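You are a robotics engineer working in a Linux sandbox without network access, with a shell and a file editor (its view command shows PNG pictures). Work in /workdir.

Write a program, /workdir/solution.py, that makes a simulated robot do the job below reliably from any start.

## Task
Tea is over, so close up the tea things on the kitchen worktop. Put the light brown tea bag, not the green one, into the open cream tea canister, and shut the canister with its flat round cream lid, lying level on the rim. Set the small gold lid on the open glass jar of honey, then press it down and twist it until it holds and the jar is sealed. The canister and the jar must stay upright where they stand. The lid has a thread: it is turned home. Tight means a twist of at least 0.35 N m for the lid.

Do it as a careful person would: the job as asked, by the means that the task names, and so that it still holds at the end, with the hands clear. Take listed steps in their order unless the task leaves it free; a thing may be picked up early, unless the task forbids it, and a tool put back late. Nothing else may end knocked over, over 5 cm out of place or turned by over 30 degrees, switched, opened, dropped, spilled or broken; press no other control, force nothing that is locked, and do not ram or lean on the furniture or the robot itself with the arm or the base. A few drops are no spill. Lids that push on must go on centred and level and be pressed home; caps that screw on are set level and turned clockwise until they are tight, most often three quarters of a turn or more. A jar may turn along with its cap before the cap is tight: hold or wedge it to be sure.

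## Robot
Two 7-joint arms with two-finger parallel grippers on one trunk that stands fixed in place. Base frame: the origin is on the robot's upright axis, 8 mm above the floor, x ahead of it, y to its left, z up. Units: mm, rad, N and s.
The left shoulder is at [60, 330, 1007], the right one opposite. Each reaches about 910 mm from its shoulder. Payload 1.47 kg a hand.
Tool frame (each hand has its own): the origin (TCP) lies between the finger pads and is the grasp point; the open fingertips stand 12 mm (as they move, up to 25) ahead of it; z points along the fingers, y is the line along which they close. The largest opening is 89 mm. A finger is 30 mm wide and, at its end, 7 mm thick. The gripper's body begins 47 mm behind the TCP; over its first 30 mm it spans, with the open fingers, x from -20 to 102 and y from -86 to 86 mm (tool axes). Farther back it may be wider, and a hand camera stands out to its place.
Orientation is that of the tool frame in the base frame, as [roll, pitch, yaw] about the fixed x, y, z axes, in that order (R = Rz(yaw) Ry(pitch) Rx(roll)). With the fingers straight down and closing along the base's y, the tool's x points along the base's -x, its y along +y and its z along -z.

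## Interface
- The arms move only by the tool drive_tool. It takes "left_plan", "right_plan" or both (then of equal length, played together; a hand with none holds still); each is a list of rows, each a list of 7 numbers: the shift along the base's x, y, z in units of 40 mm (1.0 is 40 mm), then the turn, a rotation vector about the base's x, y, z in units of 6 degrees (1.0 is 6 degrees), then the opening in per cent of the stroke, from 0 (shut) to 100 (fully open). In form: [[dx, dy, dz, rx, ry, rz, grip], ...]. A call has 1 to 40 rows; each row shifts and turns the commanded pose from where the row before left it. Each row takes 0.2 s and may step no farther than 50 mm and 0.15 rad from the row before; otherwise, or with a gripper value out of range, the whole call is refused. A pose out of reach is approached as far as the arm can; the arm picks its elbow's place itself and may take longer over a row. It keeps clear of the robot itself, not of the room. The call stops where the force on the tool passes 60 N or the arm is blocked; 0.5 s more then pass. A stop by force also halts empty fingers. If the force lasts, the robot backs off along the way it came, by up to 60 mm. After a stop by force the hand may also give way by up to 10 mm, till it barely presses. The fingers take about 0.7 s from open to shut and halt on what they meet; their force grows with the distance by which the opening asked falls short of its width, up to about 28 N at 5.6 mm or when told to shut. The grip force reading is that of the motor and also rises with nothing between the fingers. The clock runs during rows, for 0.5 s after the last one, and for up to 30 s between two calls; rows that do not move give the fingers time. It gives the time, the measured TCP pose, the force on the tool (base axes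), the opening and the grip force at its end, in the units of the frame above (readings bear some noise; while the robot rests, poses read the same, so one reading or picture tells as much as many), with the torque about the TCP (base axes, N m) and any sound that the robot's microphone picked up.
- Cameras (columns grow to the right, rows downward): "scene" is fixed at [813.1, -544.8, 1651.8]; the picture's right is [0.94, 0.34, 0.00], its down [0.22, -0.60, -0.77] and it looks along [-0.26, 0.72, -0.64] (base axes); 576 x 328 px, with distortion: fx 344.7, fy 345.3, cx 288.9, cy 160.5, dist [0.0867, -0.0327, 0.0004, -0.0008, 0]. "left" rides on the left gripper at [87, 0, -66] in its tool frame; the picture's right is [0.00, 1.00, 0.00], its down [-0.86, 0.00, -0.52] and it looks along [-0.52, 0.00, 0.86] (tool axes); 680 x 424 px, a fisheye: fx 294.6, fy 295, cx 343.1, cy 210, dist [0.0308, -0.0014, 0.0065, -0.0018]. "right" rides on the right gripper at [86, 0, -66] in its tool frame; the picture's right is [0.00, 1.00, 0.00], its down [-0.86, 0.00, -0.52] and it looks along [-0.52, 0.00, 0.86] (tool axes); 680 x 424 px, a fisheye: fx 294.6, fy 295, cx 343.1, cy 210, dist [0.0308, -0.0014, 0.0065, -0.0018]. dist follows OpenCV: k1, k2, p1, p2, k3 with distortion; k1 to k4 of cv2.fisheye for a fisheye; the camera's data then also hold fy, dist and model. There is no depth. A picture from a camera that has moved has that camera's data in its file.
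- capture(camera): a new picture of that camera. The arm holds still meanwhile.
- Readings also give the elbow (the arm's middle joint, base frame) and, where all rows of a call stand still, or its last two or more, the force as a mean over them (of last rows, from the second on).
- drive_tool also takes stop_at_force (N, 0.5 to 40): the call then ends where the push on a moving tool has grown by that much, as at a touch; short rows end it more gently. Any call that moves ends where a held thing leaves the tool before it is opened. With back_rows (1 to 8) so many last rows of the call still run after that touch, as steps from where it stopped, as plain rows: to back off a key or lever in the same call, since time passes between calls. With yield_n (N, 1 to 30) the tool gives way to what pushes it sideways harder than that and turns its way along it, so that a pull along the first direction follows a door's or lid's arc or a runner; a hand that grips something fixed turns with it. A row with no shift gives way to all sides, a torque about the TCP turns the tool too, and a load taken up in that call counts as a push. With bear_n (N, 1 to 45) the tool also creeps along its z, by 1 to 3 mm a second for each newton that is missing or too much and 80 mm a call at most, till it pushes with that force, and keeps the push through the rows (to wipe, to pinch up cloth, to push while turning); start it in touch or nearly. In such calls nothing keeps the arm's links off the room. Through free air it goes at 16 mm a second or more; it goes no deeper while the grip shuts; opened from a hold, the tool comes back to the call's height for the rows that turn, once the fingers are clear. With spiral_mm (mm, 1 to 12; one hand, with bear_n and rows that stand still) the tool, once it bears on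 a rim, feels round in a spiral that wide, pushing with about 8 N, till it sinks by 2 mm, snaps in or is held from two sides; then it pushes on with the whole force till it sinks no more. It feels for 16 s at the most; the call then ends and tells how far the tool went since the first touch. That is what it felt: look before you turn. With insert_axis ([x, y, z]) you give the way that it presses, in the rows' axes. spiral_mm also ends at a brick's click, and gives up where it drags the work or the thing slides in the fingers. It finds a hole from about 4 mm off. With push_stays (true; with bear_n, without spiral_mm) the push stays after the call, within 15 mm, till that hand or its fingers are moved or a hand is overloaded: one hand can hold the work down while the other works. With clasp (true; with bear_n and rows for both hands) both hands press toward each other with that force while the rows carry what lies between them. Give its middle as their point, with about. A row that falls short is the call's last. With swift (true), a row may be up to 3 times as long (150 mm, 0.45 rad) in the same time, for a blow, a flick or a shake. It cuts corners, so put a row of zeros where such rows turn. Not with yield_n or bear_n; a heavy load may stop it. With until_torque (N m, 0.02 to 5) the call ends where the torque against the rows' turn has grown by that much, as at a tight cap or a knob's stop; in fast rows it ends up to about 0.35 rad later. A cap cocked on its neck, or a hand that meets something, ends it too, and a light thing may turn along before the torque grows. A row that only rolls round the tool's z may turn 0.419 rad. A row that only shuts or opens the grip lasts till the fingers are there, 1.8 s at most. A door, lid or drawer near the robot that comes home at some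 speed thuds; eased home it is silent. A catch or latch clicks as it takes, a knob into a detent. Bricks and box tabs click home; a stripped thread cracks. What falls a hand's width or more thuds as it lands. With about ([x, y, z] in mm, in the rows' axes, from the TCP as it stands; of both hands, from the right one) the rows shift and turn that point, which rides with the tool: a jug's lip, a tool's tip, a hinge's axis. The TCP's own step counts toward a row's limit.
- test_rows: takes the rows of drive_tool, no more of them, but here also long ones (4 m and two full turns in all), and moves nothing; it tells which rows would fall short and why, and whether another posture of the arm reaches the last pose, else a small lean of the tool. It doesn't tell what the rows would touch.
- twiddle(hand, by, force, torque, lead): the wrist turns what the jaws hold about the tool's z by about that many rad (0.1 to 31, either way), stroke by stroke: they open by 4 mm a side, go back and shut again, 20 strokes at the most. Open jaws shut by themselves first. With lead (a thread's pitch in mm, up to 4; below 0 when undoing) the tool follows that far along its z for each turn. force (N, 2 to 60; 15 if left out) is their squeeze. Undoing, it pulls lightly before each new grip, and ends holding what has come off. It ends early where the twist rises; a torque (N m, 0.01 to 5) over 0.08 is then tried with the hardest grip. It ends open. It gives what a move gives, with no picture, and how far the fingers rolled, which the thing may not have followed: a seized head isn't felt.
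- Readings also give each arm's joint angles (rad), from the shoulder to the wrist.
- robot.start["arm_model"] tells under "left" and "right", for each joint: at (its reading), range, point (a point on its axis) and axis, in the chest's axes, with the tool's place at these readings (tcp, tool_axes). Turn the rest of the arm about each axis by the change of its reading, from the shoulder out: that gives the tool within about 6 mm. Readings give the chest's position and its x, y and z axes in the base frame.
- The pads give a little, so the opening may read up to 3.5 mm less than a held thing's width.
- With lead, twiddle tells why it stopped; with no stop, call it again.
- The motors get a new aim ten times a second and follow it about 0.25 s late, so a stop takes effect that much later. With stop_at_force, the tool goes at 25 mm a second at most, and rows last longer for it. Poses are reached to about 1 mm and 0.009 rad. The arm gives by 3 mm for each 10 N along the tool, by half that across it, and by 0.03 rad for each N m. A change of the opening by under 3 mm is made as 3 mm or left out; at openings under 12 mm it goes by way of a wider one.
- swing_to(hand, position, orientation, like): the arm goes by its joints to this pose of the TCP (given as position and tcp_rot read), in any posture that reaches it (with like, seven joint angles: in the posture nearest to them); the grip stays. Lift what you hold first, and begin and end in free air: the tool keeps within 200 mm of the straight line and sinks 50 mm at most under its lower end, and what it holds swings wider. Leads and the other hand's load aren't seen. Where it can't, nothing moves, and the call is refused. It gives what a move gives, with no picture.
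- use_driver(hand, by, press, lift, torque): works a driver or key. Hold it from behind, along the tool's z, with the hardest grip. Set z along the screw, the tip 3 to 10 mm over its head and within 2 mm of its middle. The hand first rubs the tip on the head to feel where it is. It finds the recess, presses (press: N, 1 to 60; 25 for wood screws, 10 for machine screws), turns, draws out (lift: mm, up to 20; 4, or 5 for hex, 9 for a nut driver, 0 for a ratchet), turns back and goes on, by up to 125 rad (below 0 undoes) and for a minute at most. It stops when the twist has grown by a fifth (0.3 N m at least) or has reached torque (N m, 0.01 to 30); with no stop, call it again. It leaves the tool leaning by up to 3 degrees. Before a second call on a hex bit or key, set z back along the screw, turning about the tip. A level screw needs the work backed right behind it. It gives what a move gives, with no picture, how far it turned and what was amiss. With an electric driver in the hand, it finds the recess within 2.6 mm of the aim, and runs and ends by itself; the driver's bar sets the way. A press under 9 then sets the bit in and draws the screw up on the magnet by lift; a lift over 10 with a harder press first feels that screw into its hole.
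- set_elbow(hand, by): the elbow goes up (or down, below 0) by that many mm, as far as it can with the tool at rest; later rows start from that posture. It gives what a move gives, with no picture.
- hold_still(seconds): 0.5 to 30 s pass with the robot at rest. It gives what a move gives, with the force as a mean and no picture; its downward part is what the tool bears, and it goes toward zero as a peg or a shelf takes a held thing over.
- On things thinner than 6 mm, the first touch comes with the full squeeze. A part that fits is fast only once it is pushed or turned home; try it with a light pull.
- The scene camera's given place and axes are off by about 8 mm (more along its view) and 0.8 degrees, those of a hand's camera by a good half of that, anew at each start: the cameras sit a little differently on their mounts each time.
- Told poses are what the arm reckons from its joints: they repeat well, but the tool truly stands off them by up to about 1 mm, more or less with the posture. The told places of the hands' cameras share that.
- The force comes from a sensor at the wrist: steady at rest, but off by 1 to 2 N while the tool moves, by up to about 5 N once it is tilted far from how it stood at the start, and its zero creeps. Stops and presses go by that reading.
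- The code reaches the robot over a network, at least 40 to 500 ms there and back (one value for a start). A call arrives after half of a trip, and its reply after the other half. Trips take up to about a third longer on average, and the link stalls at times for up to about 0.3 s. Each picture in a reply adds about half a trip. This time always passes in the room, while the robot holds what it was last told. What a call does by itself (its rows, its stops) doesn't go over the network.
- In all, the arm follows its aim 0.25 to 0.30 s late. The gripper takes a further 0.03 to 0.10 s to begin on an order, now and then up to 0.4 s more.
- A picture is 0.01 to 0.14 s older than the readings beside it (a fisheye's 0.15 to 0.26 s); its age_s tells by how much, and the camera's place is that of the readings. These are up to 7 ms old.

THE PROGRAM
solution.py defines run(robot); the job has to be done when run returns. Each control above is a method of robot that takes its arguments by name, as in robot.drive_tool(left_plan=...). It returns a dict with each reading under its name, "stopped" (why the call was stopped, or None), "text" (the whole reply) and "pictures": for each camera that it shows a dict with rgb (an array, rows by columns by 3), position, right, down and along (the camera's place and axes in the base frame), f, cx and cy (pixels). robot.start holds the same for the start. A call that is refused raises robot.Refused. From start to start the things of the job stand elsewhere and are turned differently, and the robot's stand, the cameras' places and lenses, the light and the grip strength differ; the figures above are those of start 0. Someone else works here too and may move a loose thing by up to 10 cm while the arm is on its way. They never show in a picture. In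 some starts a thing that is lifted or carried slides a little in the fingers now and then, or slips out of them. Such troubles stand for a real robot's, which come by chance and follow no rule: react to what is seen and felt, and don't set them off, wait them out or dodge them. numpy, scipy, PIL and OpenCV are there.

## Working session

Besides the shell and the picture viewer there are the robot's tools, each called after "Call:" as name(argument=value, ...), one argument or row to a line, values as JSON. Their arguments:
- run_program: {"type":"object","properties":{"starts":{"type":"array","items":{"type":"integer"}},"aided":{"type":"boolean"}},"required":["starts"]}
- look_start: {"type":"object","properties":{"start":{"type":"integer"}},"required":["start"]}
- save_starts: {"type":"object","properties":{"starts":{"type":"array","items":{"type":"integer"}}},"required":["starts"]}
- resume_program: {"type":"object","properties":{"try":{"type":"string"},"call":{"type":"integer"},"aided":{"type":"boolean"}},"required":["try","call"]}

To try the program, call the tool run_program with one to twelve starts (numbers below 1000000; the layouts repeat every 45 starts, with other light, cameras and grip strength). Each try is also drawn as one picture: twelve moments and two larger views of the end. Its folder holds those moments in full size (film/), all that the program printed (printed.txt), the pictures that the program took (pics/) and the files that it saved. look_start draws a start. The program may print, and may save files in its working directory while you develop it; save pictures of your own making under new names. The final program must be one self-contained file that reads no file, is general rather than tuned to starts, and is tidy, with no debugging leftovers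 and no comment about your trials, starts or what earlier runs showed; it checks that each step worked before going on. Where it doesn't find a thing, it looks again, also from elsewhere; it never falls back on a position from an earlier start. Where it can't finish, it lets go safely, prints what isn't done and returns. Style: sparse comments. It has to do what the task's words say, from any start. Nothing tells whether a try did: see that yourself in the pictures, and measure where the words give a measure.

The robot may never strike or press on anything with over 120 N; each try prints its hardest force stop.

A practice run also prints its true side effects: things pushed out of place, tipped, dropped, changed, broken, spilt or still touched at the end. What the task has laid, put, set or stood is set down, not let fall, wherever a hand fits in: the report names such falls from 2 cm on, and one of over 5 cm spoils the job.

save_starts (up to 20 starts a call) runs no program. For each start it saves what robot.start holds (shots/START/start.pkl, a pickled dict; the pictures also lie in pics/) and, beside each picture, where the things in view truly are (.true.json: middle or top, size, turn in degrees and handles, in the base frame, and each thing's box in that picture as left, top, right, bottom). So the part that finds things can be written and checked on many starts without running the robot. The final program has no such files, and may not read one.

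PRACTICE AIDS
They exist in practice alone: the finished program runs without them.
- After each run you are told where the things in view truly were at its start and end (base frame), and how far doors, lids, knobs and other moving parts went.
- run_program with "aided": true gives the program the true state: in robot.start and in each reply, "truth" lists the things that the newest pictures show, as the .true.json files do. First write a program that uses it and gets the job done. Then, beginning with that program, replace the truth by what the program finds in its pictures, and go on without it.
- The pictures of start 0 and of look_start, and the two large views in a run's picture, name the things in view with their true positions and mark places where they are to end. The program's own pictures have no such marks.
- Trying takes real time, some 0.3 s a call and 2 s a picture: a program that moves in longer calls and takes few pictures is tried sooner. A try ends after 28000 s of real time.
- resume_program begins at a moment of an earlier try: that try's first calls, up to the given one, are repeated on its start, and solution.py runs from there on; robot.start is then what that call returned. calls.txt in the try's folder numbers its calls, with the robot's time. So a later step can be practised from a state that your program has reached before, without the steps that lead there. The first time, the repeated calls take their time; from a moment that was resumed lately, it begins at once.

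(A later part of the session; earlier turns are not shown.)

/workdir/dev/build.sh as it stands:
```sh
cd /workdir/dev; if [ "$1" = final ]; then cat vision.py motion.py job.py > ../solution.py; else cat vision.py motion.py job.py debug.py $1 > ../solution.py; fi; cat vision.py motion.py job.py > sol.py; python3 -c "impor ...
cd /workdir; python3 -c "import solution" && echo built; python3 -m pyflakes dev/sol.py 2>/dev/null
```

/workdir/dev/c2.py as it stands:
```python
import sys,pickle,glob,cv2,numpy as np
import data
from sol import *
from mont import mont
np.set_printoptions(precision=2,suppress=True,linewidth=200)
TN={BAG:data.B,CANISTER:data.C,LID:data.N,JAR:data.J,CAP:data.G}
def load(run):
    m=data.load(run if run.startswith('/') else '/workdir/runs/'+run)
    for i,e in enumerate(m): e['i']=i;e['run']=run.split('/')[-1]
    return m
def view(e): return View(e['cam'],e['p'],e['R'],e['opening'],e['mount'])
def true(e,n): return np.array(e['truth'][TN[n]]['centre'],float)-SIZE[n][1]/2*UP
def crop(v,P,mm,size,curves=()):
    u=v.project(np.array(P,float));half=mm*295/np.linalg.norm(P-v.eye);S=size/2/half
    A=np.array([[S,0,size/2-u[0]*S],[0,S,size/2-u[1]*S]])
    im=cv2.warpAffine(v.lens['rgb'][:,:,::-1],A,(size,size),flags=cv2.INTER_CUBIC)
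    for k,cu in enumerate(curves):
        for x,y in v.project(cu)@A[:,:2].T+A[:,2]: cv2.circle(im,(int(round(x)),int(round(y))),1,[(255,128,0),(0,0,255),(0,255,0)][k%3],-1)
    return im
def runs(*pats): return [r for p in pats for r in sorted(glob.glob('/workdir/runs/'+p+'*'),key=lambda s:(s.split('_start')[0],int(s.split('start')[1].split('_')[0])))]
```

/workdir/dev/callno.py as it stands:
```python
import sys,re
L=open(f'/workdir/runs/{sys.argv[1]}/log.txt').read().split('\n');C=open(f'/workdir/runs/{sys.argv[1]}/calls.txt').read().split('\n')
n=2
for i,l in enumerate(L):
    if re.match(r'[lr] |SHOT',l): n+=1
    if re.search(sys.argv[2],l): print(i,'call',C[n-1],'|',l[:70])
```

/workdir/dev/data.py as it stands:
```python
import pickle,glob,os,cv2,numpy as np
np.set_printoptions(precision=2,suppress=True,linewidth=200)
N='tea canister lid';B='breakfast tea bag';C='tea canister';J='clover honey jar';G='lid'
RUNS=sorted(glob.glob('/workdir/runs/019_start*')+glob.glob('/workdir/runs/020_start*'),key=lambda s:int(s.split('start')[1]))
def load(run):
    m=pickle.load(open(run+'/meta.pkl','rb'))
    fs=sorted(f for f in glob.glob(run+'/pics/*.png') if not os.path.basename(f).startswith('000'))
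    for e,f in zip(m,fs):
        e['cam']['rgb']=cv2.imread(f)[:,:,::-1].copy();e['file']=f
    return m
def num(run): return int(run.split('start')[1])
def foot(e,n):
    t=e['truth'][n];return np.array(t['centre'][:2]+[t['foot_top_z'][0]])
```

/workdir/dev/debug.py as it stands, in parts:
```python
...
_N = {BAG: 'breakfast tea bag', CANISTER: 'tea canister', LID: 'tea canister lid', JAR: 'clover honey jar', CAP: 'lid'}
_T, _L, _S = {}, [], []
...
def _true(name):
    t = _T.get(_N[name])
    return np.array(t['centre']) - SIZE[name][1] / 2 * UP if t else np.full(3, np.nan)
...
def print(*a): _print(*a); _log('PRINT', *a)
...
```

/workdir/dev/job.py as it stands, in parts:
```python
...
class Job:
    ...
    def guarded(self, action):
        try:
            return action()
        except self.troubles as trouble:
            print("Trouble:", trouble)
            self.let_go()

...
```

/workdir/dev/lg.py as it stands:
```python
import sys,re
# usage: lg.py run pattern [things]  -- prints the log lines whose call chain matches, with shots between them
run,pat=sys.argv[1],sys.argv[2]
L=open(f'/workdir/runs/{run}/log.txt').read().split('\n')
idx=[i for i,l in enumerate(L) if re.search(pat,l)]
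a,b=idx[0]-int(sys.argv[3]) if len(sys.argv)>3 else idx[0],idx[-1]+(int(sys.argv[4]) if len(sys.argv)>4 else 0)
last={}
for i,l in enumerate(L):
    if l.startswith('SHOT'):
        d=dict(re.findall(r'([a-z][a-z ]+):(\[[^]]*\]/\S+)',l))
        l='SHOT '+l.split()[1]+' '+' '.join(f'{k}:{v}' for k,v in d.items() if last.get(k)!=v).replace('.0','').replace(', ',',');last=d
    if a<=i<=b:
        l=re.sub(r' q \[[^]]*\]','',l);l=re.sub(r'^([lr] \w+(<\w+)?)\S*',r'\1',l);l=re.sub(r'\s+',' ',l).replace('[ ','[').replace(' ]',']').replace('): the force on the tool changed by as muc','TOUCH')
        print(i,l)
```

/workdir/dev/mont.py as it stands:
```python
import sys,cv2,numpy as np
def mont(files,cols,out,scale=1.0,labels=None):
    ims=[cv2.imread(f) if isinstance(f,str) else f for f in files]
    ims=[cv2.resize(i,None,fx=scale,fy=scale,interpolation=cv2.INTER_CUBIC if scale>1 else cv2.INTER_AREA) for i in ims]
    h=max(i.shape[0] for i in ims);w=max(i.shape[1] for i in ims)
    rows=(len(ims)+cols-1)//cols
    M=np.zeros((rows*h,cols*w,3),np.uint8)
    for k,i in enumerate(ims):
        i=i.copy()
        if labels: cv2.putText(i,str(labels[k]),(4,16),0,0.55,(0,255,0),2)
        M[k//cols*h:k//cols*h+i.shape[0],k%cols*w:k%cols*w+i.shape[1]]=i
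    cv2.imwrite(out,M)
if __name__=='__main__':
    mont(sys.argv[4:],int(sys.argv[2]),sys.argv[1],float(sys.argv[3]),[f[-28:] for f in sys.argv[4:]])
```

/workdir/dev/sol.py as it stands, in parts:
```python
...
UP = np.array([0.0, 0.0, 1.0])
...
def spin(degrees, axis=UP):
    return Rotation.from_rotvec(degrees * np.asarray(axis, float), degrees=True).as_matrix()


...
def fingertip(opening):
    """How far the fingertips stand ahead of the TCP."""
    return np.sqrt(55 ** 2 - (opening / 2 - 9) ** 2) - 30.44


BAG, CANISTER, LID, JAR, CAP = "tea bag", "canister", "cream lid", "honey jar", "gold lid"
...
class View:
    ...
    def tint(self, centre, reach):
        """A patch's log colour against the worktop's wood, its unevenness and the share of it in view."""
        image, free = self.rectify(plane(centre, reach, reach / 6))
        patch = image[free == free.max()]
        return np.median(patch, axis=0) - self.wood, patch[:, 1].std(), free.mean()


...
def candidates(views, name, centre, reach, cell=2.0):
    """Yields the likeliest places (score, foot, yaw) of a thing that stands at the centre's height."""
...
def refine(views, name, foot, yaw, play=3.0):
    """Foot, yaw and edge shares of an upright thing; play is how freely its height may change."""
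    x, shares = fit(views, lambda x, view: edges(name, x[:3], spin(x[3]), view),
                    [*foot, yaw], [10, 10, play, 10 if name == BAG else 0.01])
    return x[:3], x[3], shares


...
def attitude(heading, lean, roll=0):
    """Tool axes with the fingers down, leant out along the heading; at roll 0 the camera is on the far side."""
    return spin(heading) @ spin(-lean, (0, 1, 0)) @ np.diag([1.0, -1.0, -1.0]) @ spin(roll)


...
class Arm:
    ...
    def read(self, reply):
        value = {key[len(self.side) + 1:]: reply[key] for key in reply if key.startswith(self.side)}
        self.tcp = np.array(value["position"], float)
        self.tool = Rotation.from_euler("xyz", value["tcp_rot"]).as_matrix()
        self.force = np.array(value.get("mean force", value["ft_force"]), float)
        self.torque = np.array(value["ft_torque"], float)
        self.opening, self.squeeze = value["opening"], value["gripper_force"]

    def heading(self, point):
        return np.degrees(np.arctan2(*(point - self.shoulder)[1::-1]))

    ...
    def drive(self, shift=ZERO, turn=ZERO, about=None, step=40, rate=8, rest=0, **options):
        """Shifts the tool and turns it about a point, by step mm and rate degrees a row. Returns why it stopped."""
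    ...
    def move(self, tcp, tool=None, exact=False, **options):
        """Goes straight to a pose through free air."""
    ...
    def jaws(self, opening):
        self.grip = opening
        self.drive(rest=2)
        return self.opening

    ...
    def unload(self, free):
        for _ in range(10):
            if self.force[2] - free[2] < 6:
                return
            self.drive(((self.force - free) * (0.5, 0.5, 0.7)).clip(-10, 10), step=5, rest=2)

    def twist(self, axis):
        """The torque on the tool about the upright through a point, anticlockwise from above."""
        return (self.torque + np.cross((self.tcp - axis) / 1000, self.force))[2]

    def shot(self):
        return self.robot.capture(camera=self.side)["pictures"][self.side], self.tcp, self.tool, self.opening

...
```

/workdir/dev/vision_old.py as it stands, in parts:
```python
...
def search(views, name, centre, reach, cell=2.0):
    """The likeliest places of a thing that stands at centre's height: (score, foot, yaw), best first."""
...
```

```bash
cd /workdir/dev && python3 summ.py 028 | sed 's/ | END.*//; s/Trouble: //g' | cut -c1-900; python3 lg.py 028_start37 'wring' 0 0 2>/dev/null | grep -E 'wring|sight' | head -22 | cut -c1-130; python3 lg.py 028_start33 'plan_hold' 0 0 2>/dev/null| head -9 | cut -c1-150;  python3 lg.py 028_start31 'plan_hold' 0 0 2>/dev/null| head -9 | cut -c1-150
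```

```text
17: [30]S!lid | cap T rel(0,0,55)t0 y3 jar(-1,-1)0 | plan (([-6.7,7.4,66.]),([65.,93.5,38.5]),'right') | s255:34 | s275:51 | cap T rel(0,0,52)t0 y93 jar(0,-2)-3 | [-1.2 -1.1 -1.2] | [238]True 0.5132595202141538
23: cap T rel(0,0,55)t0 y57 jar(-3,0)-2 | plan (([-4.1,9.1,66.]),([65.,65.6,10.6]),'right') | s274:53 | cap T rel(0,0,52)t0 y147 jar(-3,1)-4 | [-0.4 -0.3 -0.5] | [194]True 0.5340830412802982
31: cap T rel(0,0,56)t0 y116 jar(-1,0)0 | plan (([-27.2,20.5,66.]),([75.,50.6,20.6]),'right') | [78]the other hand missed the jar | cap T rel(0,0,56)t0 y117 jar(19,-17)1 | plan None | [89]the jar stands too far off for one hand | cap T rel(0,0,56)t0 y117 jar(19,-17)1 | plan None | [99]the jar stands too far off for one hand | cap T rel(0,0,56)t0 y117 jar(19,-17)1 | plan None | [109]the jar stands too far off for one hand | cap T rel(0,0,56)t0 y117 jar(19,-17)1 | [118]False 0
33: cap T rel(0,0,56)t0 y104 jar(-2,-1)0 | plan (([-8.4,9.9,66.]),([65.,59.7,24.7]),'right') | [74]the other hand missed the jar | cap T rel(0,0,56)t0 y105 jar(6,-9)1 | plan (([-15.8,13.1,66.]),([75.,59.,29.]),'right') | [93]the other hand missed the jar | cap T rel(0,0,56)t0 y105 jar(8,-8)-2 | plan (([-16.4,13.6,66.]),([75.,59.1,29.1]),'right') | [112]the other hand missed the jar | cap T rel(0,0,56)t0 y105 jar(9,-7)-4 | plan (([-17.1,14.1,66.]),([75.,59.1,29.1]),'right') | [131]the other hand missed the jar | cap T rel(0,0,56)t0 y105 jar(10,-7)-5 | [141]False 0
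37: [16]N!lid | [20]N!lid | [24]N!lid | [28]N!lid | cap T rel(0,0,55)t0 y53 jar(-1,1)1 | plan None | s274:9 | cap T rel(0,0,53)t0 y167 jar(-2,1)-47 | [182]the fingers slid off the gold lid | cap T rel(0,0,53)t0 y155 jar(8,-6)-35 | plan None | s290:11 | cap T rel(0,0,53)t0 y155 jar(8,-5)-74 | w14:36 | cap T rel(0,0,53)t0 y154 jar(16,-12)-78 | [254]the fingers slid off the gold lid | cap T rel(0,0,53)t0 y153 jar(21,-15)-81 | [-0.7 -0.4 -0.5] | [289]True 0.35559999999999997
42: [47]H gold lid s0.85 t-0.2/4 e(-1,1,-0) | cap T rel(0,0,56)t0 y162 jar(0,1)-2 | plan (([-3.2,-9.5,66.]),([75.,-39.1,-94.1]),'left') | s261:32 | s280:50 | cap T rel(0,0,53)t0 y252 jar(1,0)-4 | [1.3 1.3 1.4] | [226]True 0.49961007978260447
46: [16]N!lid | [20]N!lid | [24]N!lid | [28]N!lid | [32]N!lid | [36]N!lid | [40]N!lid | [44]N!lid | [48]N!lid | [52]N!lid | [56]Traceback (most recent call last):
91: [16]N!lid | [20]N!lid | [24]N!lid | [28]N!lid | cap T rel(0,0,56)t0 y169 jar(0,1)0 | plan None | s275:1 | cap T rel(0,0,53)t0 y285 jar(-3,3)-47 | [195]the fingers slid off the gold lid | cap T rel(0,0,53)t0 y277 jar(1,1)-49 | plan None | s290:1 | cap T rel(0,0,53)t0 y277 jar(1,3)-89 | [244]the fingers slid off the gold lid | cap T rel(0,0,53)t0 y267 jar(10,-1)-99 | plan None | s330:9 | cap T rel(0,0,53)t0 y267 jar(9,0)-139 | [293]the fingers slid off the gold lid | cap T rel(0,0,53)t0 y266 jar(19,-5)-156 | plan None | s370:7 | cap T rel(0,0,53)t0 y266 jar(18,-5)164 | w14:39 | cap T rel(0,0,53)t0 y263 jar(27,-10)156 | [364]the fingers slid off the gold lid | cap T rel(0,0,53)t0 y262 jar(36,-14)143 | [0.2 0.2 0.3] | [399]True 0.3864
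175 CALL sight_jar (array([-0.9, 0.2, 0.4]), [np.float64(0.8965833459581648)])
176 r move<wring p [476.4 -639.9 1024.5] d [0.1 0. 0.2] F [-0.4 0. 0.5] Tz 0.02 op 79.6 G 0.1 
177 r jaws<wring p [476.4 -639.9 1024.4] d [0. 0. -0.1] F [-0.4 0. 0.4] Tz 0.03 op 70.8 G 0.0 
178 r wring<g p [477.3 -640.1 1025.7] d [0.9 -0.2 1.3] F [-1.8 0.9 7.4] Tz 0.02 op 62.0 G 8.0 
179 r wring<g p [476.7 -640.5 1016.1] d [-0.6 -0.4 -9.6] F [-0.4 -0.1 0.4] Tz 0.02 op 50.8 G 0.1 
180 r jaws<wring p [476.7 -640.5 1016.1] d [0. 0. 0.] F [-0.4 -0.1 0.4] Tz 0.02 op 81.6 G 0.0 
181 r move<wring p [476.6 -639.7 1071.2] d [-0.1 0.8 55.1] F [-0.2 -0.1 0.2] Tz 0.00 op 81.6 G 0.1 
197 CALL sight_jar (array([0.4, 0. , 0.4]), [np.float64(0.9009483721521165)])
225 CALL sight_jar (array([-0.5, 0.3, 0.4]), [np.float64(0.93796057768271)])
226 r move<wring p [486.6 -647. 1024.1] d [-0.6 -1.4 -0.7] F [-0.4 0. 0.5] Tz 0.02 op 80.0 G 0.1 
227 r move<wring p [487.2 -646. 1024.1] d [0.6 1. 0.] F [-0.2 0. 0.4] Tz 0.02 op 80.0 G 0.0 
228 r move<wring p [486.2 -646.2 1024.] d [-1. -0.2 -0.1] F [-0.3 0.1 0.4] Tz 0.01 op 80.0 G 0.0 
229 r jaws<wring p [486.1 -646.1 1024.] d [-0.1 0.1 0.] F [-0.2 0. 0.4] Tz 0.01 op 70.8 G 0.0 
230 r wring<g p [486.9 -646.2 1026.1] d [0.8 -0.1 2.1] F [-1.7 0.6 7.4] Tz 0.01 op 63.6 G 13.3 
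231 r wring<g p [487.2 -646.2 1026.] d [0.3 0. -0.1] F [-1.4 0.4 13.4] Tz 0.01 op 63.6 G 25.4 
232 r jaws<wring p [487.6 -646.4 1025.7] d [0.4 -0.2 -0.3] F [-0.3 0.1 0.4] Tz 0.03 op 81.2 G 0.0 
233 r move<wring p [485.9 -645.8 1071.3] d [-1.7 0.6 45.6] F [-0.5 0.1 0.4] Tz 0.04 op 81.2 G 0.1 
234 r move<wring p [487.6 -646.3 1080.6] d [1.7 -0.5 9.3] F [-0.4 -0.1 0.1] Tz 0.01 op 81.2 G 0.1 
235 CALL wring 14:36
246 CALL sight_jar (array([-0.1, -0.1, 0.4]), [np.float64(0.8928528813754811)])
247 r move<wring p [493. -652.8 1023.9] d [-1.3 -1.8 0.] F [-0.1 -0.1 0.8] Tz 0.01 op 76.8 G 0.2 
248 r move<wring p [493.7 -651.2 1024.9] d [0.7 1.6 1.] F [-0.3 0. 0.3] Tz 0.02 op 76.8 G 0.1 
65 CALL plan_hold (array([-8.4, 9.9, 66.]), array([65. , 59.7, 24.7]), 'right')
66 r move<travel p [509.7 -330.2 1216.9] d [-305.2 -197.7 99.2] F [0.4 0.2 -0.4] Tz -0.02 op 88.7 G 0.1 
67 l move<travel p [805.4 -62.2 1126.2] d [296.2 -392.8 -90.8] F [0.6 -0.2 0.7] Tz -0.07 op 88.7 G 0.1 
68 l move<travel p [804.9 -61.7 973.9] d [-0.5 0.5 -152.3] F [0.8 -0.4 0.8] Tz -0.08 op 88.7 G 0.0 
69 l tighten_gold_lid<guarded p [823.5 -83.3 974.] d [18.6 -21.6 0.1] F [1.3 -0.1 0.6] Tz -0.17 op 88.7 G 0.1 
70 l jaws<tighten_gold_lid p [823.5 -83.1 974.4] d [0. 0.2 0.4] F [1. -0. 0.5] Tz -0.10 op 0.0 G 22.2 
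71 r move<travel p [510.1 -330.1 1216.9] d [0.4 0.1 0.] F [0.3 0. 0.] Tz 0.00 op 88.7 G 0.1 
72 l jaws<tighten_gold_lid p [823.5 -83.1 974.3] d [0. 0. -0.1] F [1.1 -0.1 0.3] Tz -0.15 op 88.3 G 0.0 
73 l move<tighten_gold_lid p [804.9 -62.2 973.5] d [-18.6 20.9 -0.8] F [0.9 -0.4 0.7] Tz -0.09 op 88.3 G 0.1 
69 CALL plan_hold (array([-27.2, 20.5, 66.]), array([75. , 50.6, 20.6]), 'right')
70 r move<travel p [510. -329.8 1216.2] d [-344.3 -221.3 90.9] F [1.8 0.6 -0.5] Tz -0.07 op 88.8 G 0.0 
71 l move<travel p [817.4 -38.1 1134.] d [307.8 -368.6 -83.3] F [-0.2 -0.3 -0.2] Tz 0.04 op 88.4 G 0.1 
72 l move<travel p [818.7 -37.1 980.5] d [1.3 1. -153.5] F [-0.2 0. 0.4] Tz 0.01 op 88.4 G 0.1 
73 l tighten_gold_lid<guarded p [866.3 -76.8 977.6] d [47.6 -39.7 -2.9] F [-0.2 -0.1 0.3] Tz 0.02 op 88.4 G 0.1 
74 l jaws<tighten_gold_lid p [866.8 -76.1 976.9] d [0.5 0.7 -0.7] F [-0.4 0.1 0.6] Tz -0.01 op 0.0 G 21.8 : the held thing left the tool; the comman
75 r move<travel p [510.1 -329.7 1216.9] d [0.1 0.1 0.7] F [1.4 0.5 -0.9] Tz -0.06 op 88.8 G 0.0 
76 l jaws<tighten_gold_lid p [866.7 -76.2 976.9] d [-0.1 -0.1 0.] F [-0. 0.1 0.2] Tz -0.01 op 88.8 G 0.0 
77 l move<tighten_gold_lid p [817.6 -37.2 979.2] d [-49.1 39. 2.3] F [-0.2 -0.1 0.3] Tz 0.03 op 88.8 G 0.2 
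```

```bash
cd /workdir/dev && cat > t.py <<'EOF'
from c2 import *
m=load('028_start46');ims=[];P=true(m[-1],CAP);V=[]
for e in m:
    if e['mount'] is None: continue
    v=view(e);V.append(v);t=v.tint(P+15*UP,15)
    if t[2]>.3:
        print(e['i'],e['side'],P-v.eye,t,refine([v],CAP,P,0,0.5)[2],[(round(s,2),f-P) for s,f,y in candidates([v],CAP,P,24)][:1]);ims.append(v.lens['rgb'][:,:,::-1])
print([(round(s,2),f-P) for s,f,y in candidates(V,CAP,np.array([600,0,P[2]]),750)],m[-1]['foot'])
cv2.imwrite('o.png',np.hstack(ims[-2:]))
EOF
python3 t.py | sed 's/np.float..//g; s/array//g'
```

```text
9 left [ -80.31 -724.42 -413.84] (([0.09, 0.19, 0.19], dtype=float32), (0.008589767), (1.0)) [0.86] []
10 right [-160.49 -195.58 -412.08] (([0.22, 0.3 , 0.2 ], dtype=float32), (0.008298148), (0.73964494)) [0.77] [((0.65), ([ 3., -1.,  0.]))]
13 left [ -81.59 -723.23 -413.83] (([0.09, 0.19, 0.2 ], dtype=float32), (0.0052815117), (1.0)) [0.76] []
[] {'canister': ([ 715.07, -469.67,  910.62]), 'cream lid': ([ 751.31, -309.06,  909.89]), 'tea bag': ([ 616.57, -382.57,  910.06]), 'honey jar': ([ 504.45, -609.1 ,  912.08])}
```

View /workdir/dev/o.png

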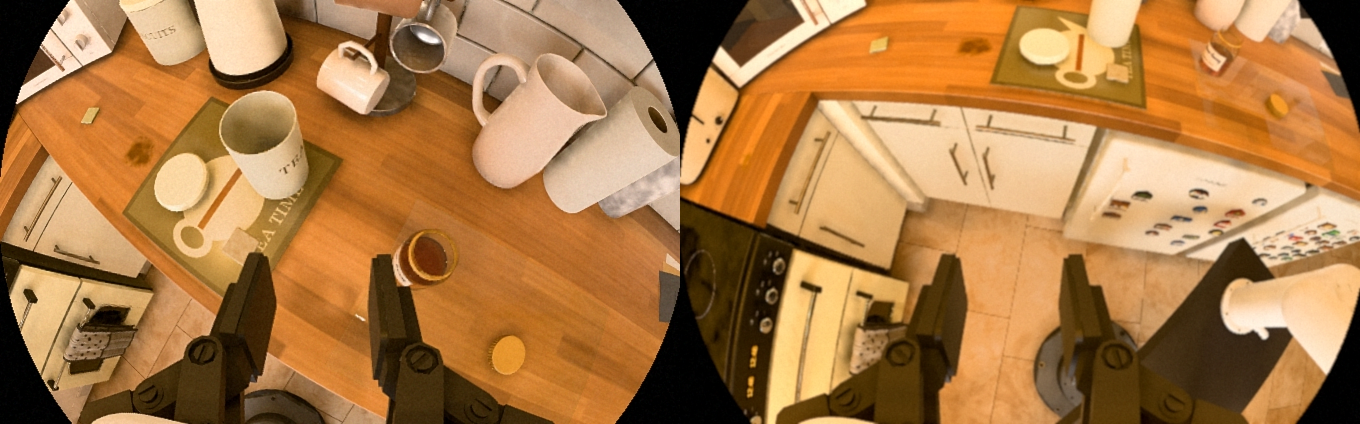

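```bash
cd /workdir/dev && for k in 33 31 23 42 17; do grep -E -A4 'CALL plan_hold \(' ../runs/028_start$k/log.txt | grep -vE '^--' | awk 'NR%5==1||NR%5==4||NR%5==0' | sed -E 's/<[a-z_<]*//; s/F \[.* q/q/; s/  */ /g; s/array//g' | cut -c1-150 | head -6; done; python3 -c "
import pickle
s=pickle.load(open('/workdir/shots/33/start.pkl','rb'))
for j in s['arm_model']['left']['joints'] if 'joints' in s['arm_model']['left'] else s['arm_model']['left'].items(): print(j)" | cut -c1-200
```

```text
CALL plan_hold (([-8.4, 9.9, 66. ]), ([65. , 59.7, 24.7]), 'right')
l move p [804.9 -61.7 973.9] d [ -0.5 0.5 -152.3] q [ 3. -1.2 -2.1 1.2 -0.4 -0.1 -0.6] 
l tighten_gold_lid p [823.5 -83.3 974. ] d [ 18.6 -21.6 0.1] q [ 3.1 -1.6 -1.6 0.9 -1.4 0.2 -0.2] 
CALL plan_hold (([-15.8, 13.1, 66. ]), ([75., 59., 29.]), 'right')
l move p [798.6 -75.3 973.5] d [ 0.9 -0.1 -154.7] q [ 3. -1.4 -1.9 1. -2.1 0.2 0.8] 
l tighten_gold_lid p [816.9 -91.1 973.5] d [ 18.3 -15.8 0. ] q [ 3.1 -1.7 -1.5 0.9 -2.1 0.3 0.4] 
CALL plan_hold (([-27.2, 20.5, 66. ]), ([75. , 50.6, 20.6]), 'right')
l move p [818.7 -37.1 980.5] d [ 1.3 1. -153.5] q [ 0.7 0.9 -0.4 1.1 2.2 0.3 -1.9] 
l tighten_gold_lid p [866.3 -76.8 977.6] d [ 47.6 -39.7 -2.9] q [ 0.6 1.5 -0.8 0.3 1.8 0.3 -1. ] 
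CALL plan_hold (([-4.1, 9.1, 66. ]), ([65. , 65.6, 10.6]), 'right')
l move p [799.6 27.4 971.2] d [ -1.7 -0.9 -155.9] q [ 2.7 -1.5 -1.7 1.3 -0.5 0.4 -1.1] 
l tighten_gold_lid p [828.3 -30.7 971.4] d [ 28.7 -58.1 0.2] q [ 3. -1.5 -1.7 0.9 -0.4 0.5 -1.1] 
CALL plan_hold (([-3.2, -9.5, 66. ]), ([ 75. , -39.1, -94.1]), 'left')
r move p [661.6 -21.5 985.3] d [ 0.1 -0.6 -154.5] q [ 0.2 0.4 0. 1.8 1.7 0.9 -2.2] 
r tighten_gold_lid p [682.4 42.1 985.8] d [20.8 63.6 0.5] q [ 0.3 0.6 0.1 1.6 1.7 0.8 -2.1] 
CALL plan_hold (([-6.7, 7.4, 66. ]), ([65. , 93.5, 38.5]), 'right')
l move p [599.2 -77.1 989.8] d [ -0.7 1.2 -154.7] q [ 3. -0.7 -2.2 2.1 -0.1 -0.7 -0.5] 
l tighten_gold_lid p [ 644.5 -123.7 991.3] d [ 45.3 -46.6 1.5] q [ 3.1 -0.8 -2.2 1.9 0.1 -0.5 -0.8] 
('at', [1.22958, -0.42953, -0.4749, 1.43955, -0.21974, 2.07799, -2.45795])
('range', [[-3.05433, 3.05433], [-2.02458, 2.05949], [-3.05433, 3.05433], [-0.05236, 3.15905], [-3.05433, 3.05433], [-1.65806, 3.10669], [-3.05433, 3.05433]])
('point', [[60.0, 330.0, 0.0], [60.0, 330.0, 0.0], [19.2, 445.0, 266.4], [56.0, 413.0, 285.8], [270.1, 260.2, 518.4], [270.1, 260.2, 518.4], [329.0, 212.1, 421.4]])
('axis', [[0.0, 0.0, -1.0], [0.9424, 0.3346, 0.0], [0.1394, -0.3924, -0.9092], [0.699, 0.6893, -0.1904], [-0.6772, 0.5524, -0.4861], [0.6321, 0.7749, 0.0], [-0.0003, 0.0002, 1.0]])
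('slides', [False, False, False, False, False, False, False])
('tcp', [329.1, 212.1, 271.7])
('tool_axes', [[-1.0, 0.0006, -0.0003], [0.0006, 1.0, -0.0002], [0.0003, -0.0002, -1.0]])
```

```bash
cd /workdir/dev && for k in 33 31 23 42 17 37; do for s in l r; do echo -n "$k $s "; grep -E "^$s " ../runs/028_start$k/log.txt | head -5 | sed -E 's/.* q \[ *([^ ]+ +[^ ]+ +[^ ]+) +[^ ]+ +([^ ]+).*/\1 (\2)|/; s/  */ /g' | tr '\n' ' '; echo; done; done; python3 - <<'EOF'
import glob,re,numpy as np
for r in sorted(glob.glob('/workdir/runs/02[48]_*')):
    o=[]
    for s in 'lr':
        q=np.array([re.search(r' q \[([^]]*)',l)[1].split() for l in open(r+'/log.txt') if l.startswith(s+' ')],float)
        o.append(f"{s} {np.abs(q).max(0)[[0,2,4,6]]} q2 {q[:,1].min()}")
    print(r.split('/')[-1],*o)
EOF
```

```text
33 l 0.5 -0.8 -0.5 (-0.7)| 0.8 -0.7 -0.4 (-0.6)| 0.7 -0.8 -0.5 (-0.7)| 3. -1. -2.1 (-0.3)| 3. -1.2 -2.1 (-0.4)| 
33 r -0.5 -0.8 0.5 (0.7)| -0.8 -0.7 0.4 (0.6)| -0.6 -0.7 0.4 (0.6)| -0.3 0.8 0.8 (-0.6)| -0. 0.8 0.7 (-0.6)| 
31 l 0.5 -0.8 -0.5 (-0.7)| 0.8 -0.7 -0.4 (-0.6)| 0.7 -0.7 -0.5 (-0.7)| 0.8 0.8 -0.5 (1.6)| 0.7 0.9 -0.4 (2.2)| 
31 r -0.5 -0.8 0.5 (0.7)| -0.8 -0.7 0.4 (0.6)| -0.6 -0.7 0.4 (0.6)| -0.2 0.9 0.7 (-0.7)| -0.1 0.8 0.7 (-0.7)| 
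23 l 0.5 -0.8 -0.5 (-0.7)| 0.8 -0.7 -0.4 (-0.6)| 0.7 -0.7 -0.5 (-0.7)| 2.7 -1.2 -1.6 (-0.4)| 2.7 -1.5 -1.7 (-0.5)| 
23 r -0.5 -0.8 0.5 (0.7)| -0.8 -0.7 0.4 (0.6)| -0.6 -0.7 0.4 (0.6)| -0.2 0.8 0.8 (-0.6)| 0. 0.8 0.7 (-0.7)| 
42 l 0.5 -0.8 -0.5 (-0.7)| 0.8 -0.7 -0.4 (-0.6)| 0.7 -0.7 -0.5 (-0.7)| 1. 0.1 -0.5 (0.)| 0.9 0.1 -0.5 (0.1)| 
42 r -0.5 -0.8 0.5 (0.7)| -0.8 -0.7 0.4 (0.6)| -0.6 -0.7 0.5 (0.6)| -0.3 0.5 1. (-0.5)| -0.2 0.4 1. (-0.5)| 
17 l 0.5 -0.8 -0.5 (-0.7)| 0.8 -0.7 -0.4 (-0.6)| 0.7 -0.7 -0.5 (-0.7)| 2.7 -0.4 -2. (-0.3)| 3. -0.7 -2.2 (-0.1)| 
17 r -0.5 -0.8 0.5 (0.7)| -0.8 -0.7 0.4 (0.6)| -0.6 -0.7 0.4 (0.6)| -0.7 -0.1 0.9 (0.3)| -0.7 -0.2 1. (0.2)| 
37 l 0.5 -0.8 -0.5 (-0.7)| 0.8 -0.7 -0.4 (-0.6)| 0.7 -0.7 -0.5 (-0.7)| 0.7 -0.7 -0.5 (-0.7)| 0.6 -0.7 -0.5 (-0.7)| 
37 r -0.5 -0.8 0.5 (0.7)| -0.8 -0.7 0.4 (0.6)| -0.6 -0.7 0.4 (0.6)| -0.6 -0.7 0.4 (0.6)| -0.6 -0.7 0.4 (0.6)| 
024_start1 l [1.1 0.5 0.7 0.5] q2 -0.8 r [2.6 2.3 2.1 3.1] q2 -1.1
024_start2 l [2.7 2.7 1.1 2.2] q2 -0.8 r [1.3 1.  0.8 0.6] q2 -0.8
024_start21 l [3.  2.3 2.1 1.3] q2 -1.2 r [1.  1.  1.6 2. ] q2 -0.8
024_start31 l [1.1 1.2 0.8 1.7] q2 -0.8 r [2.7 2.6 1.1 1.2] q2 -1.0
024_start6 l [1.9 2.4 0.7 1.9] q2 -0.8 r [0.8 1.1 0.7 1.6] q2 -0.8
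024_start7 l [1.1 1.2 1.8 2. ] q2 -0.8 r [2.3 2.3 1.6 2.2] q2 -0.8
028_start17 l [3.1 2.2 0.7 0.8] q2 -0.9 r [2.4 2.7 0.8 1.3] q2 -0.8
028_start23 l [3.  1.7 0.7 1.1] q2 -1.5 r [0.9 0.9 1.8 1.6] q2 -0.8
028_start31 l [0.8 0.8 2.2 2. ] q2 -0.8 r [0.8 0.8 1.1 1.1] q2 -0.8
028_start33 l [3.1 2.1 2.2 0.9] q2 -1.7 r [0.8 1.  1.3 1.3] q2 -0.8
028_start37 l [1.1 0.5 0.7 0.5] q2 -0.8 r [1.3 0.5 0.7 0.6] q2 -0.8
028_start42 l [2.8 2.4 1.4 1.2] q2 -1.7 r [0.8 1.  1.7 2.2] q2 -0.8
028_start46 l [1.1 0.6 0.9 0.6] q2 -0.8 r [1.4 0.6 0.8 0.6] q2 -0.8
028_start91 l [1.1 0.5 0.7 0.5] q2 -0.8 r [1.2 0.5 0.7 0.7] q2 -0.8
```

```bash
cd /workdir/dev && for r in 028_start17 028_start23 028_start42; do echo -n "$r: "; grep -E '^[lr] (jaws<)?make_stroke' ../runs/$r/log.txt | sed -E 's/^. (j?).* Tz ([^ ]+).*q \[[^]]*\] *(.?).*/\1\2\3/' | tail -32 | tr '\n' ' '; echo; done; python3 lg.py 028_start91 'wring' 0 0 2>/dev/null | grep -E 'r wring|CALL wring' | cut -c1-130; python3 callno.py 028_start91 'CALL gold_lid_is_on' | head -2;  python3 callno.py 028_start37 'CALL gold_lid_is_on' | head -2
```

```text
028_start17: 0.13 j0.23 j0.15 0.01) 0.26 0.36 0.41 0.43 0.29 0.33 0.42 0.48 0.44 0.50 0.51 0.52 0.51 0.50 0.49 0.54 0.51 0.47 j0.14 j0.13 0.01) 0.21 0.43 0.61 0.55 0.67 0.69 j0.18 
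028_start23: j0.35 0.10 0.10 j0.08 j0.32 0.09 0.05 j0.06 j0.36 0.10 0.05 j0.04 j0.34 0.03 0.01 j0.05 j0.39 0.03d -0.03 j0.06 j0.40 0.36) 0.70 0.77 1.00 0.95 j0.40 
028_start42: 0.13 0.15 j0.07 j-0.02 0.02) 0.02 j0.06 j-0.04 -0.12: 0.07 0.21 0.20 0.24 0.17 0.24 0.19 0.24 0.24 0.28 0.33 0.33 0.35 0.30 0.31 0.32 j-0.01 j0.10 0.02: 0.27 0.56 0.47 j-0.03 
191 r wring<g p [482.6 -583.8 1020.5] d [1.1 -0.3 1.5] F [-1. -0.4 8.1] Tz 0.05 op 61.5 G 6.8 
239 r wring<g p [485.4 -583.6 1020.4] d [1.2 -0.2 0.8] F [-1.5 -0.5 7.2] Tz 0.01 op 63.9 G 14.2 
240 r wring<g p [486.5 -583.8 1021.8] d [1.1 -0.2 1.4] F [-1.6 0.4 15.4] Tz 0.06 op 59.2 G 23.1 
288 r wring<g p [494.3 -587.1 1020.8] d [1.3 0.2 1.9] F [-0.9 -0. 7.9] Tz 0.04 op 62.7 G 11.0 
289 r wring<g p [495.8 -587.1 1021.5] d [1.5 0. 0.7] F [-2.6 1. 15.1] Tz 0.05 op 60.4 G 24.7 
340 r wring<g p [503.6 -591.6 1019.5] d [1.4 -0.1 -0.2] F [-0.9 -0.2 5.8] Tz -0.03 op 66.5 G 19.9 
341 r wring<g p [503.8 -591.5 1019.5] d [0.2 0.1 0.] F [-1.7 -0.3 12.8] Tz 0.04 op 66.5 G 27.6 
345 CALL wring 14:39
359 r wring<g p [510.1 -594.6 1021.] d [1.4 0.3 2.1] F [-0.9 0.4 7.6] Tz 0.02 op 60.0 G 8.3 
360 r wring<g p [510.5 -594.5 1021.9] d [0.4 0.1 0.9] F [-1.3 0.6 14.2] Tz 0.03 op 58.0 G 25.8 
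79 call 64 103.4 s capture | CALL gold_lid_is_on True
181 call 156 262.6 s capture | CALL gold_lid_is_on True
79 call 64 103.7 s capture | CALL gold_lid_is_on True
171 call 146 254.4 s capture | CALL gold_lid_is_on True
```

```bash
cd /workdir/dev && cat > x1.py <<'EOF'

def _run(robot):
    job = Job(robot); arm = job.arms[1]; arm.mount = np.zeros(6)
    arm.shot()
    for al, hB, d in ((28, 73, 11), (28, 73, 13), (28, 73, 15), (28, 73, 17), (28, 73, 19)):
        jar = _true(JAR); F = spin(arm.heading(jar)); y0 = _T[_N[JAR]]['yaw']
        tool = spin(-al, F[:, 0]) @ attitude(arm.heading(jar), 0)
        B, A = np.array([-d, np.sqrt(34 ** 2 - d * d), hB]), np.array([-d, -np.sqrt(28.7 ** 2 - d * d), 115])
        w = (F @ (A - B)) @ tool[:, 1]
        tcp = jar + F @ B - tool @ (15, -w / 2, fingertip(w))
        arm.grip = min(89, w + 12)
        arm.move(tcp + 55 * UP, tool); arm.move(tcp, tool, exact=True, step=8); free = arm.force
        arm.jaws(w + 3); out = []
        for arm.grip, sink in ((w - 8, 6), (w - 14, 5), (w - 20, 3)):
            arm.drive(-sink * UP, step=2, rest=3); arm.shot()
            out.append('o%.1f G%.0f P%.0f d%.1f z%.1f t%d y%d |' % (arm.opening - w, arm.squeeze, (arm.force - free)[2], (_true(CAP) - arm.tcp) @ F[:, 0] - 15, (arm.tcp - tcp)[2], _T[_N[JAR]]['tilt'], (_T[_N[CAP]]['yaw'] - _T[_N[JAR]]['yaw']) % 360))
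            if arm.squeeze < 3: break
        print(d, *out)
        arm.unload(free); arm.jaws(min(89, w + 14)); arm.move(tcp + 55 * UP, tool, step=10); arm.shot()
EOF
sh build.sh x1.py
```

```text
built
```

Call:
resume_program(
  try="028_start91",
  call=156,
  aided=true,
)

```text
start 91: the program ran to its end; ended at 359 s after 74 calls; force stops 0; side effects: none; picture: runs/029_start91/film.png
truly, at the start (base frame, mm): breakfast tea bag middle [615.0, -384.0, 914.0], turned -50.0 degrees; tea canister middle [715.0, -470.0, 978.0], turned -50.0 degrees; tea canister lid middle [750.0, -310.0, 924.0], turned -50.0 degrees; clover honey jar middle [504.0, -610.0, 967.0], turned 160.0 degrees
truly, at the end (base frame, mm): breakfast tea bag middle [615.0, -384.0, 914.0], turned -50.0 degrees; tea canister middle [715.0, -470.0, 978.0], turned -50.0 degrees; tea canister lid middle [750.0, -310.0, 924.0], turned -50.0 degrees; clover honey jar middle [534.0, -628.0, 967.0], turned 106.0 degrees; lid middle [534.0, -628.0, 1020.0], turned 5.0 degrees
truly, parts that move: front right ring knob turns from 0 (shut) to 165 (open) degrees: 0 at the start, 0 to 0 on the way, 0 at the end; back right ring knob turns from 0 (shut) to 165 (open) degrees: 0 at the start, 0 to 0 on the way, 0 at the end; top oven dial turns from 0 (shut) to 200 (open) degrees: 0 at the start, 0 to 0 on the way, 0 at the end
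11 o-2.3 G13 P10 d11.9 z0.9 t0 y282 | o-3.5 G24 P17 d13.3 z0.9 t0 y277 | o-3.5 G24 P22 d14.0 z0.9 t0 y277 |
13 o-1.1 G16 P9 d12.9 z0.6 t0 y265 | o-1.7 G28 P17 d12.9 z0.6 t0 y265 | o-1.7 G27 P21 d12.7 z0.6 t0 y264 |
15 o-4.4 G10 P10 d16.8 z1.0 t0 y265 | o-7.1 G20 P19 d18.0 z1.6 t0 y264 | o-7.1 G28 P23 d18.3 z1.5 t0 y264 |
17 o-4.6 G8 P10 d18.4 z0.8 t0 y261 | o-7.3 G16 P17 d20.3 z0.7 t0 y260 | o-8.5 G24 P20 d21.1 z0.2 t1 y260 |
19 o-4.4 G8 P10 d20.5 z0.9 t0 y260 | o-14.8 G0 P0 d27.6 z-10.4 t0 y259 |
```

Call:
resume_program(
  try="028_start37",
  call=146,
  aided=true,
)

```text
start 37: the program ran to its end; ended at 336 s after 59 calls; force stops 0; side effects: s clover honey jar was pushed out of place; picture: runs/030_start37/film.png
truly, at the start (base frame, mm): breakfast tea bag middle [578.0, -369.0, 919.0], turned -47.0 degrees; tea canister middle [681.0, -450.0, 983.0], turned -47.0 degrees; tea canister lid middle [708.0, -288.0, 928.0], turned -47.0 degrees; clover honey jar middle [496.0, -667.0, 972.0], turned -79.0 degrees
truly, at the end (base frame, mm): breakfast tea bag middle [578.0, -369.0, 919.0], turned -47.0 degrees; tea canister middle [681.0, -450.0, 983.0], turned -47.0 degrees; tea canister lid middle [708.0, -288.0, 928.0], turned -47.0 degrees; clover honey jar middle [534.0, -705.0, 970.0], turned -144.0 degrees
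truly, parts that move: front right ring knob turns from 0 (shut) to 165 (open) degrees: 0 at the start, 0 to 0 on the way, 0 at the end; top oven dial turns from 0 (shut) to 200 (open) degrees: 0 at the start, 0 to 0 on the way, 0 at the end
11 o-2.7 G13 P10 d11.2 z0.7 t0 y166 | o-4.3 G26 P17 d13.8 z1.0 t0 y159 | o-4.7 G26 P21 d14.0 z0.9 t0 y159 |
13 o-2.0 G16 P10 d13.4 z1.2 t1 y152 | o-2.0 G27 P16 d13.4 z1.0 t1 y151 | o-2.0 G26 P20 d13.3 z0.9 t1 y152 |
15 o-8.3 G0 P2 d22.2 z-6.6 t0 y150 |
17 o-8.1 G0 P0 d23.9 z-5.7 t1 y150 |
19 o-7.6 G0 P-0 d46.7 z-5.7 t9 y150 |
```

```bash
cd /workdir/dev && python3 - <<'EOF'
s=open('x1.py').read()
s=s.replace("((28, 73, 11), (28, 73, 13), (28, 73, 15), (28, 73, 17), (28, 73, 19))","((28, 75, 11), (28, 75, 13), (28, 75, 13), (28, 75, 13), (28, 75, 14), (28, 75, 14), (28, 75, 14))")
s=s.replace("arm.jaws(w + 3); out = []","arm.shot(); out = ['y%d' % ((_T[_N[CAP]]['yaw'] - _T[_N[JAR]]['yaw']) % 360)]")
s=s.replace("((w - 8, 6), (w - 14, 5), (w - 20, 3))","((w - 16, 6), (w - 16, 5))").replace("step=2, rest=3","step=3, rest=3").replace("arm.grip = min(89, w + 12)","arm.grip = min(89, w + 10)")
open('x1.py','w').write(s)
EOF
sh build.sh x1.py
```

```text
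built
```

Call:
resume_program(
  try="028_start91",
  call=156,
  aided=true,
)

```text
start 91: the program ran to its end; ended at 375 s after 90 calls; force stops 0; side effects: none; picture: runs/031_start91/film.png
truly, at the start (base frame, mm): breakfast tea bag middle [615.0, -384.0, 914.0], turned -50.0 degrees; tea canister middle [715.0, -470.0, 978.0], turned -50.0 degrees; tea canister lid middle [750.0, -310.0, 924.0], turned -50.0 degrees; clover honey jar middle [504.0, -610.0, 967.0], turned 160.0 degrees
truly, at the end (base frame, mm): breakfast tea bag middle [615.0, -384.0, 914.0], turned -50.0 degrees; tea canister middle [715.0, -470.0, 978.0], turned -50.0 degrees; tea canister lid middle [750.0, -310.0, 924.0], turned -50.0 degrees; clover honey jar middle [537.0, -619.0, 967.0], turned 45.0 degrees; lid middle [537.0, -619.0, 1020.0], turned -50.0 degrees
11 y285 o-4.6 G28 P11 d13.9 z1.8 t0 y271 | o-5.0 G28 P18 d15.1 z1.6 t0 y271 |
13 y270 o-0.8 G28 P8 d12.6 z-0.2 t0 y269 | o-0.8 G28 P14 d12.9 z-0.4 t0 y270 |
13 y270 o-7.9 G19 P13 d17.6 z3.4 t0 y268 | o-7.9 G20 P20 d17.1 z3.2 t0 y267 |
13 y268 o-4.7 G27 P11 d14.6 z2.1 t1 y267 | o-5.2 G28 P18 d14.4 z2.0 t1 y267 |
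14 y267 o-2.3 G28 P9 d15.0 z0.1 t0 y268 | o-2.3 G28 P16 d14.9 z0.1 t0 y267 |
14 y267 o-7.9 G21 P12 d17.7 z3.3 t1 y266 | o-7.9 G22 P19 d18.0 z3.1 t1 y266 |
14 y266 o-2.7 G27 P11 d14.4 z1.7 t1 y265 | o-3.0 G28 P16 d14.3 z1.5 t1 y265 |
```

Call:
resume_program(
  try="028_start37",
  call=146,
  aided=true,
)

```text
start 37: the program ran to its end; ended at 352 s after 79 calls; force stops 0; side effects: s clover honey jar was pushed out of place; picture: runs/032_start37/film.png
truly, at the start (base frame, mm): breakfast tea bag middle [578.0, -369.0, 919.0], turned -47.0 degrees; tea canister middle [681.0, -450.0, 983.0], turned -47.0 degrees; tea canister lid middle [708.0, -288.0, 928.0], turned -47.0 degrees; clover honey jar middle [496.0, -667.0, 972.0], turned -79.0 degrees
truly, at the end (base frame, mm): breakfast tea bag middle [578.0, -369.0, 919.0], turned -47.0 degrees; tea canister middle [681.0, -450.0, 983.0], turned -47.0 degrees; tea canister lid middle [708.0, -288.0, 928.0], turned -47.0 degrees; clover honey jar middle [546.0, -721.0, 967.0], turned -126.0 degrees
11 y167 o-7.0 G22 P13 d15.5 z2.9 t1 y157 | o-7.4 G21 P19 d16.3 z2.7 t1 y156 |
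13 y156 o-2.3 G27 P10 d13.1 z1.8 t1 y156 | o-2.3 G27 P17 d13.3 z1.7 t1 y156 |
13 y154 o-16.3 G0 P0 d25.4 z-6.0 t0 y151 |
13 y151 o-16.7 G0 P-0 d47.6 z-5.5 t9 y150 |
14 y150 o-15.5 G0 P1 d26.2 z-5.7 t9 y150 |
14 y150 o-15.5 G0 P-0 d25.4 z-6.7 t7 y150 |
14 y150 o-16.7 G0 P-0 d25.6 z-6.5 t0 y150 |
```

```bash
cd /workdir/dev && python3 lg.py 028_start91 'CALL make_stroke' 8 0 2>/dev/null | grep -E 'r make_stroke|CALL|r jaws<make' | head -26 | cut -c1-110; echo; python3 lg.py 024_start1 'push 12' 30 0 2>/dev/null | grep -E 'r make_stroke|SHOT' | cut -c1-130;  python3 summ.py 021 | grep -oE 'cap [TF] [^|]*'
```

```text
88 r jaws<make_stroke p [505.1 -608.4 1040.1] d [0.1 0. 0.2] F [0. -0.1 0.4] Tz 0.00 op 56.8 G 28.0 
92 r make_stroke<g p [505.3 -608.9 1039.8] d [-0.1 -0.5 -0.5] F [-1. -1.5 14.7] Tz 0.06 op 56.8 G 27.7 
93 r make_stroke<g p [505.3 -608.9 1039.8] d [0. 0. 0.] F [-0.9 -1.5 14.6] Tz 0.05 op 56.8 G 27.8 
95 r jaws<make_stroke p [503.7 -608.1 1038.1] d [-0.5 0.2 -1.9] F [-0.2 -0.4 0.3] Tz 0.02 op 68.0 G 0.1 
96 CALL make_stroke 0:3
101 r jaws<make_stroke p [505.2 -608.6 1040.4] d [0. 0.1 0.2] F [0. -0.1 0.4] Tz -0.02 op 57.1 G 27.8 
105 r make_stroke<g p [505.6 -608.8 1040.2] d [0.1 -0.2 -0.4] F [-0.6 -1.5 13.9] Tz 0.06 op 57.1 G 27.8 
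106 r make_stroke<g p [505.6 -608.8 1040.2] d [0. 0. 0.] F [-0.6 -1.3 13.6] Tz 0.00 op 57.1 G 28.0 
108 r jaws<make_stroke p [503.3 -608.9 1038.1] d [-1.3 -0.4 -2.1] F [-0.1 -0.3 0.4] Tz 0.01 op 67.7 G 0.0 
109 CALL make_stroke 55:-1
117 r jaws<make_stroke p [504.5 -608.7 1039.8] d [0.1 0. 0.3] F [0.1 -0.5 0.3] Tz -0.01 op 57.6 G 27.5 
121 r make_stroke<g p [503.6 -610. 1039.9] d [-1.2 -0.8 0.] F [-1. -2.3 14.3] Tz 0.04 op 58.0 G 28.2 
122 r make_stroke<g p [503.5 -610. 1039.9] d [-0.1 0. 0.] F [-1.1 -2.3 14.4] Tz 0.05 op 58.0 G 27.6 
124 r jaws<make_stroke p [503.2 -609.3 1040.3] d [0.1 0.3 0.] F [-0. -0.2 -0.1] Tz 0.01 op 68.0 G 0.0 
125 CALL make_stroke 110:4
134 r jaws<make_stroke p [505.7 -607.9 1040.1] d [0.3 -0.2 0.3] F [0.2 -0.1 -0.1] Tz 0.00 op 57.6 G 27.8 
138 r make_stroke<g p [505.3 -608.7 1039.7] d [-0.7 -0.3 -0.7] F [-0.3 -1.3 14.6] Tz 0.03 op 57.6 G 28.2 
139 r make_stroke<g p [505.3 -608.7 1039.7] d [0. 0. 0.] F [-0.2 -1.4 14.6] Tz 0.04 op 57.6 G 27.9 
141 r jaws<make_stroke p [504.4 -608.2 1039.8] d [0.1 0.1 0.] F [-0.3 -0.1 -0.] Tz 0.02 op 67.7 G 0.0 
142 CALL make_stroke 165:2
148 r jaws<make_stroke p [505.2 -608.4 1040.4] d [0. 0.1 0.1] F [0.1 -0.1 0.3] Tz 0.01 op 57.6 G 27.9 
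152 r make_stroke<g p [505.6 -608.8 1040.2] d [0.2 -0.1 -0.2] F [-0.4 -1.4 14.7] Tz 0.10 op 57.1 G 27.4 
153 r make_stroke<g p [505.6 -608.8 1040.2] d [0. 0. 0.] F [-0.3 -1.5 14.6] Tz 0.08 op 57.1 G 28.0 
155 r jaws<make_stroke p [504. -608. 1038.2] d [0.2 0.8 -2.] F [-0.2 -0.5 0.2] Tz 0.02 op 67.7 G 0.0 
156 CALL make_stroke 220:6
161 r jaws<make_stroke p [505.3 -608. 1040.6] d [0. 0. 0.2] F [0. -0.2 -0.] Tz 0.02 op 57.1 G 27.7 

228 SHOT 38 honey jar:[504,-610,967]/160/0 gold lid:[504,-610,1023]/-34/0
230 SHOT 39 
237 SHOT 40 
242 r make_stroke<g p [504.2 -609.9 1040.9] d [-0.5 -1.5 -0.4] F [-1.2 1.1 8.7] Tz 0.03 op 57.6 
251 r make_stroke<g p [503.6 -610.3 1040.3] d [-0.9 -1.2 -0.9] F [0.8 -1.5 6.3] Tz 0.03 op 57.3 
260 r make_stroke<g p [503.8 -610.3 1040.2] d [-0.9 -1.4 -0.7] F [0.6 -1.6 6.6] Tz 0.03 op 57.3 
270 r make_stroke<g p [503. -610.4 1040.1] d [-1.6 -1.5 -0.5] F [-0.3 -1.9 8.5] Tz 0.05 op 57.6 Traceback (most recent call last):
  File "/workdir/dev/summ.py", line 26, in <module>
    e=np.array(l.split('err')[1].strip(' []').split(),float);s=float(l.split('share')[1].split()[0]);t=l.split('tilt')[1].split()[:2]
                                                                     ~~~~~~~~~~~~~~~~^^^
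IndexError: list index out of range
```

```bash
cd /workdir/dev && cat > x1.py <<'EOF'

def _run(robot):
    job = Job(robot); arm = job.arms[1]; arm.mount = np.zeros(6)
    arm.shot()
    for al, hB, d in ((28, 73, 10), (28, 73, 12), (28, 73, 13.5), (28, 73, 15)):
        jar = _true(JAR); F = spin(arm.heading(jar)); y0 = _T[_N[JAR]]['yaw']
        tool = spin(-al, F[:, 0]) @ attitude(arm.heading(jar), 0)
        B, A = np.array([-d, np.sqrt(34 ** 2 - d * d), hB]), np.array([-d, -np.sqrt(28.7 ** 2 - d * d), 115])
        w = (F @ (A - B)) @ tool[:, 1]
        tcp = jar + F @ B - tool @ (15, -w / 2, fingertip(w))
        arm.grip = min(89, w + 12)
        arm.move(tcp + 55 * UP, tool); arm.move(tcp, tool, exact=True, step=8); free = arm.force
        arm.jaws(w + 3); out = []
        for arm.grip, sink, turn in ((w - 8, 6, 0), (w - 15, 8, 0), (w - 20, 5, 10)):
            arm.drive(-sink * UP, -turn * UP, jar + F @ B, step=2, rate=1, rest=3); arm.shot()
            out.append('o%.1f G%.0f P%.0f d%.1f T%.2f t%d y%d |' % (arm.opening - w, arm.squeeze, (arm.force - free)[2], (_true(CAP) - arm.tcp) @ arm.tool[:, 0] - 15, arm.twist(jar + F @ B), _T[_N[JAR]]['tilt'], (_T[_N[CAP]]['yaw'] - _T[_N[JAR]]['yaw']) % 360))
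            if arm.squeeze < 3: break
        arm.unload(free); arm.jaws(min(89, w + 14)); arm.move(arm.tcp + 55 * UP, step=10); arm.shot()
        print(d, *out, (_true(JAR) - jar) @ F)
EOF
sh build.sh x1.py
```

```text
built
```

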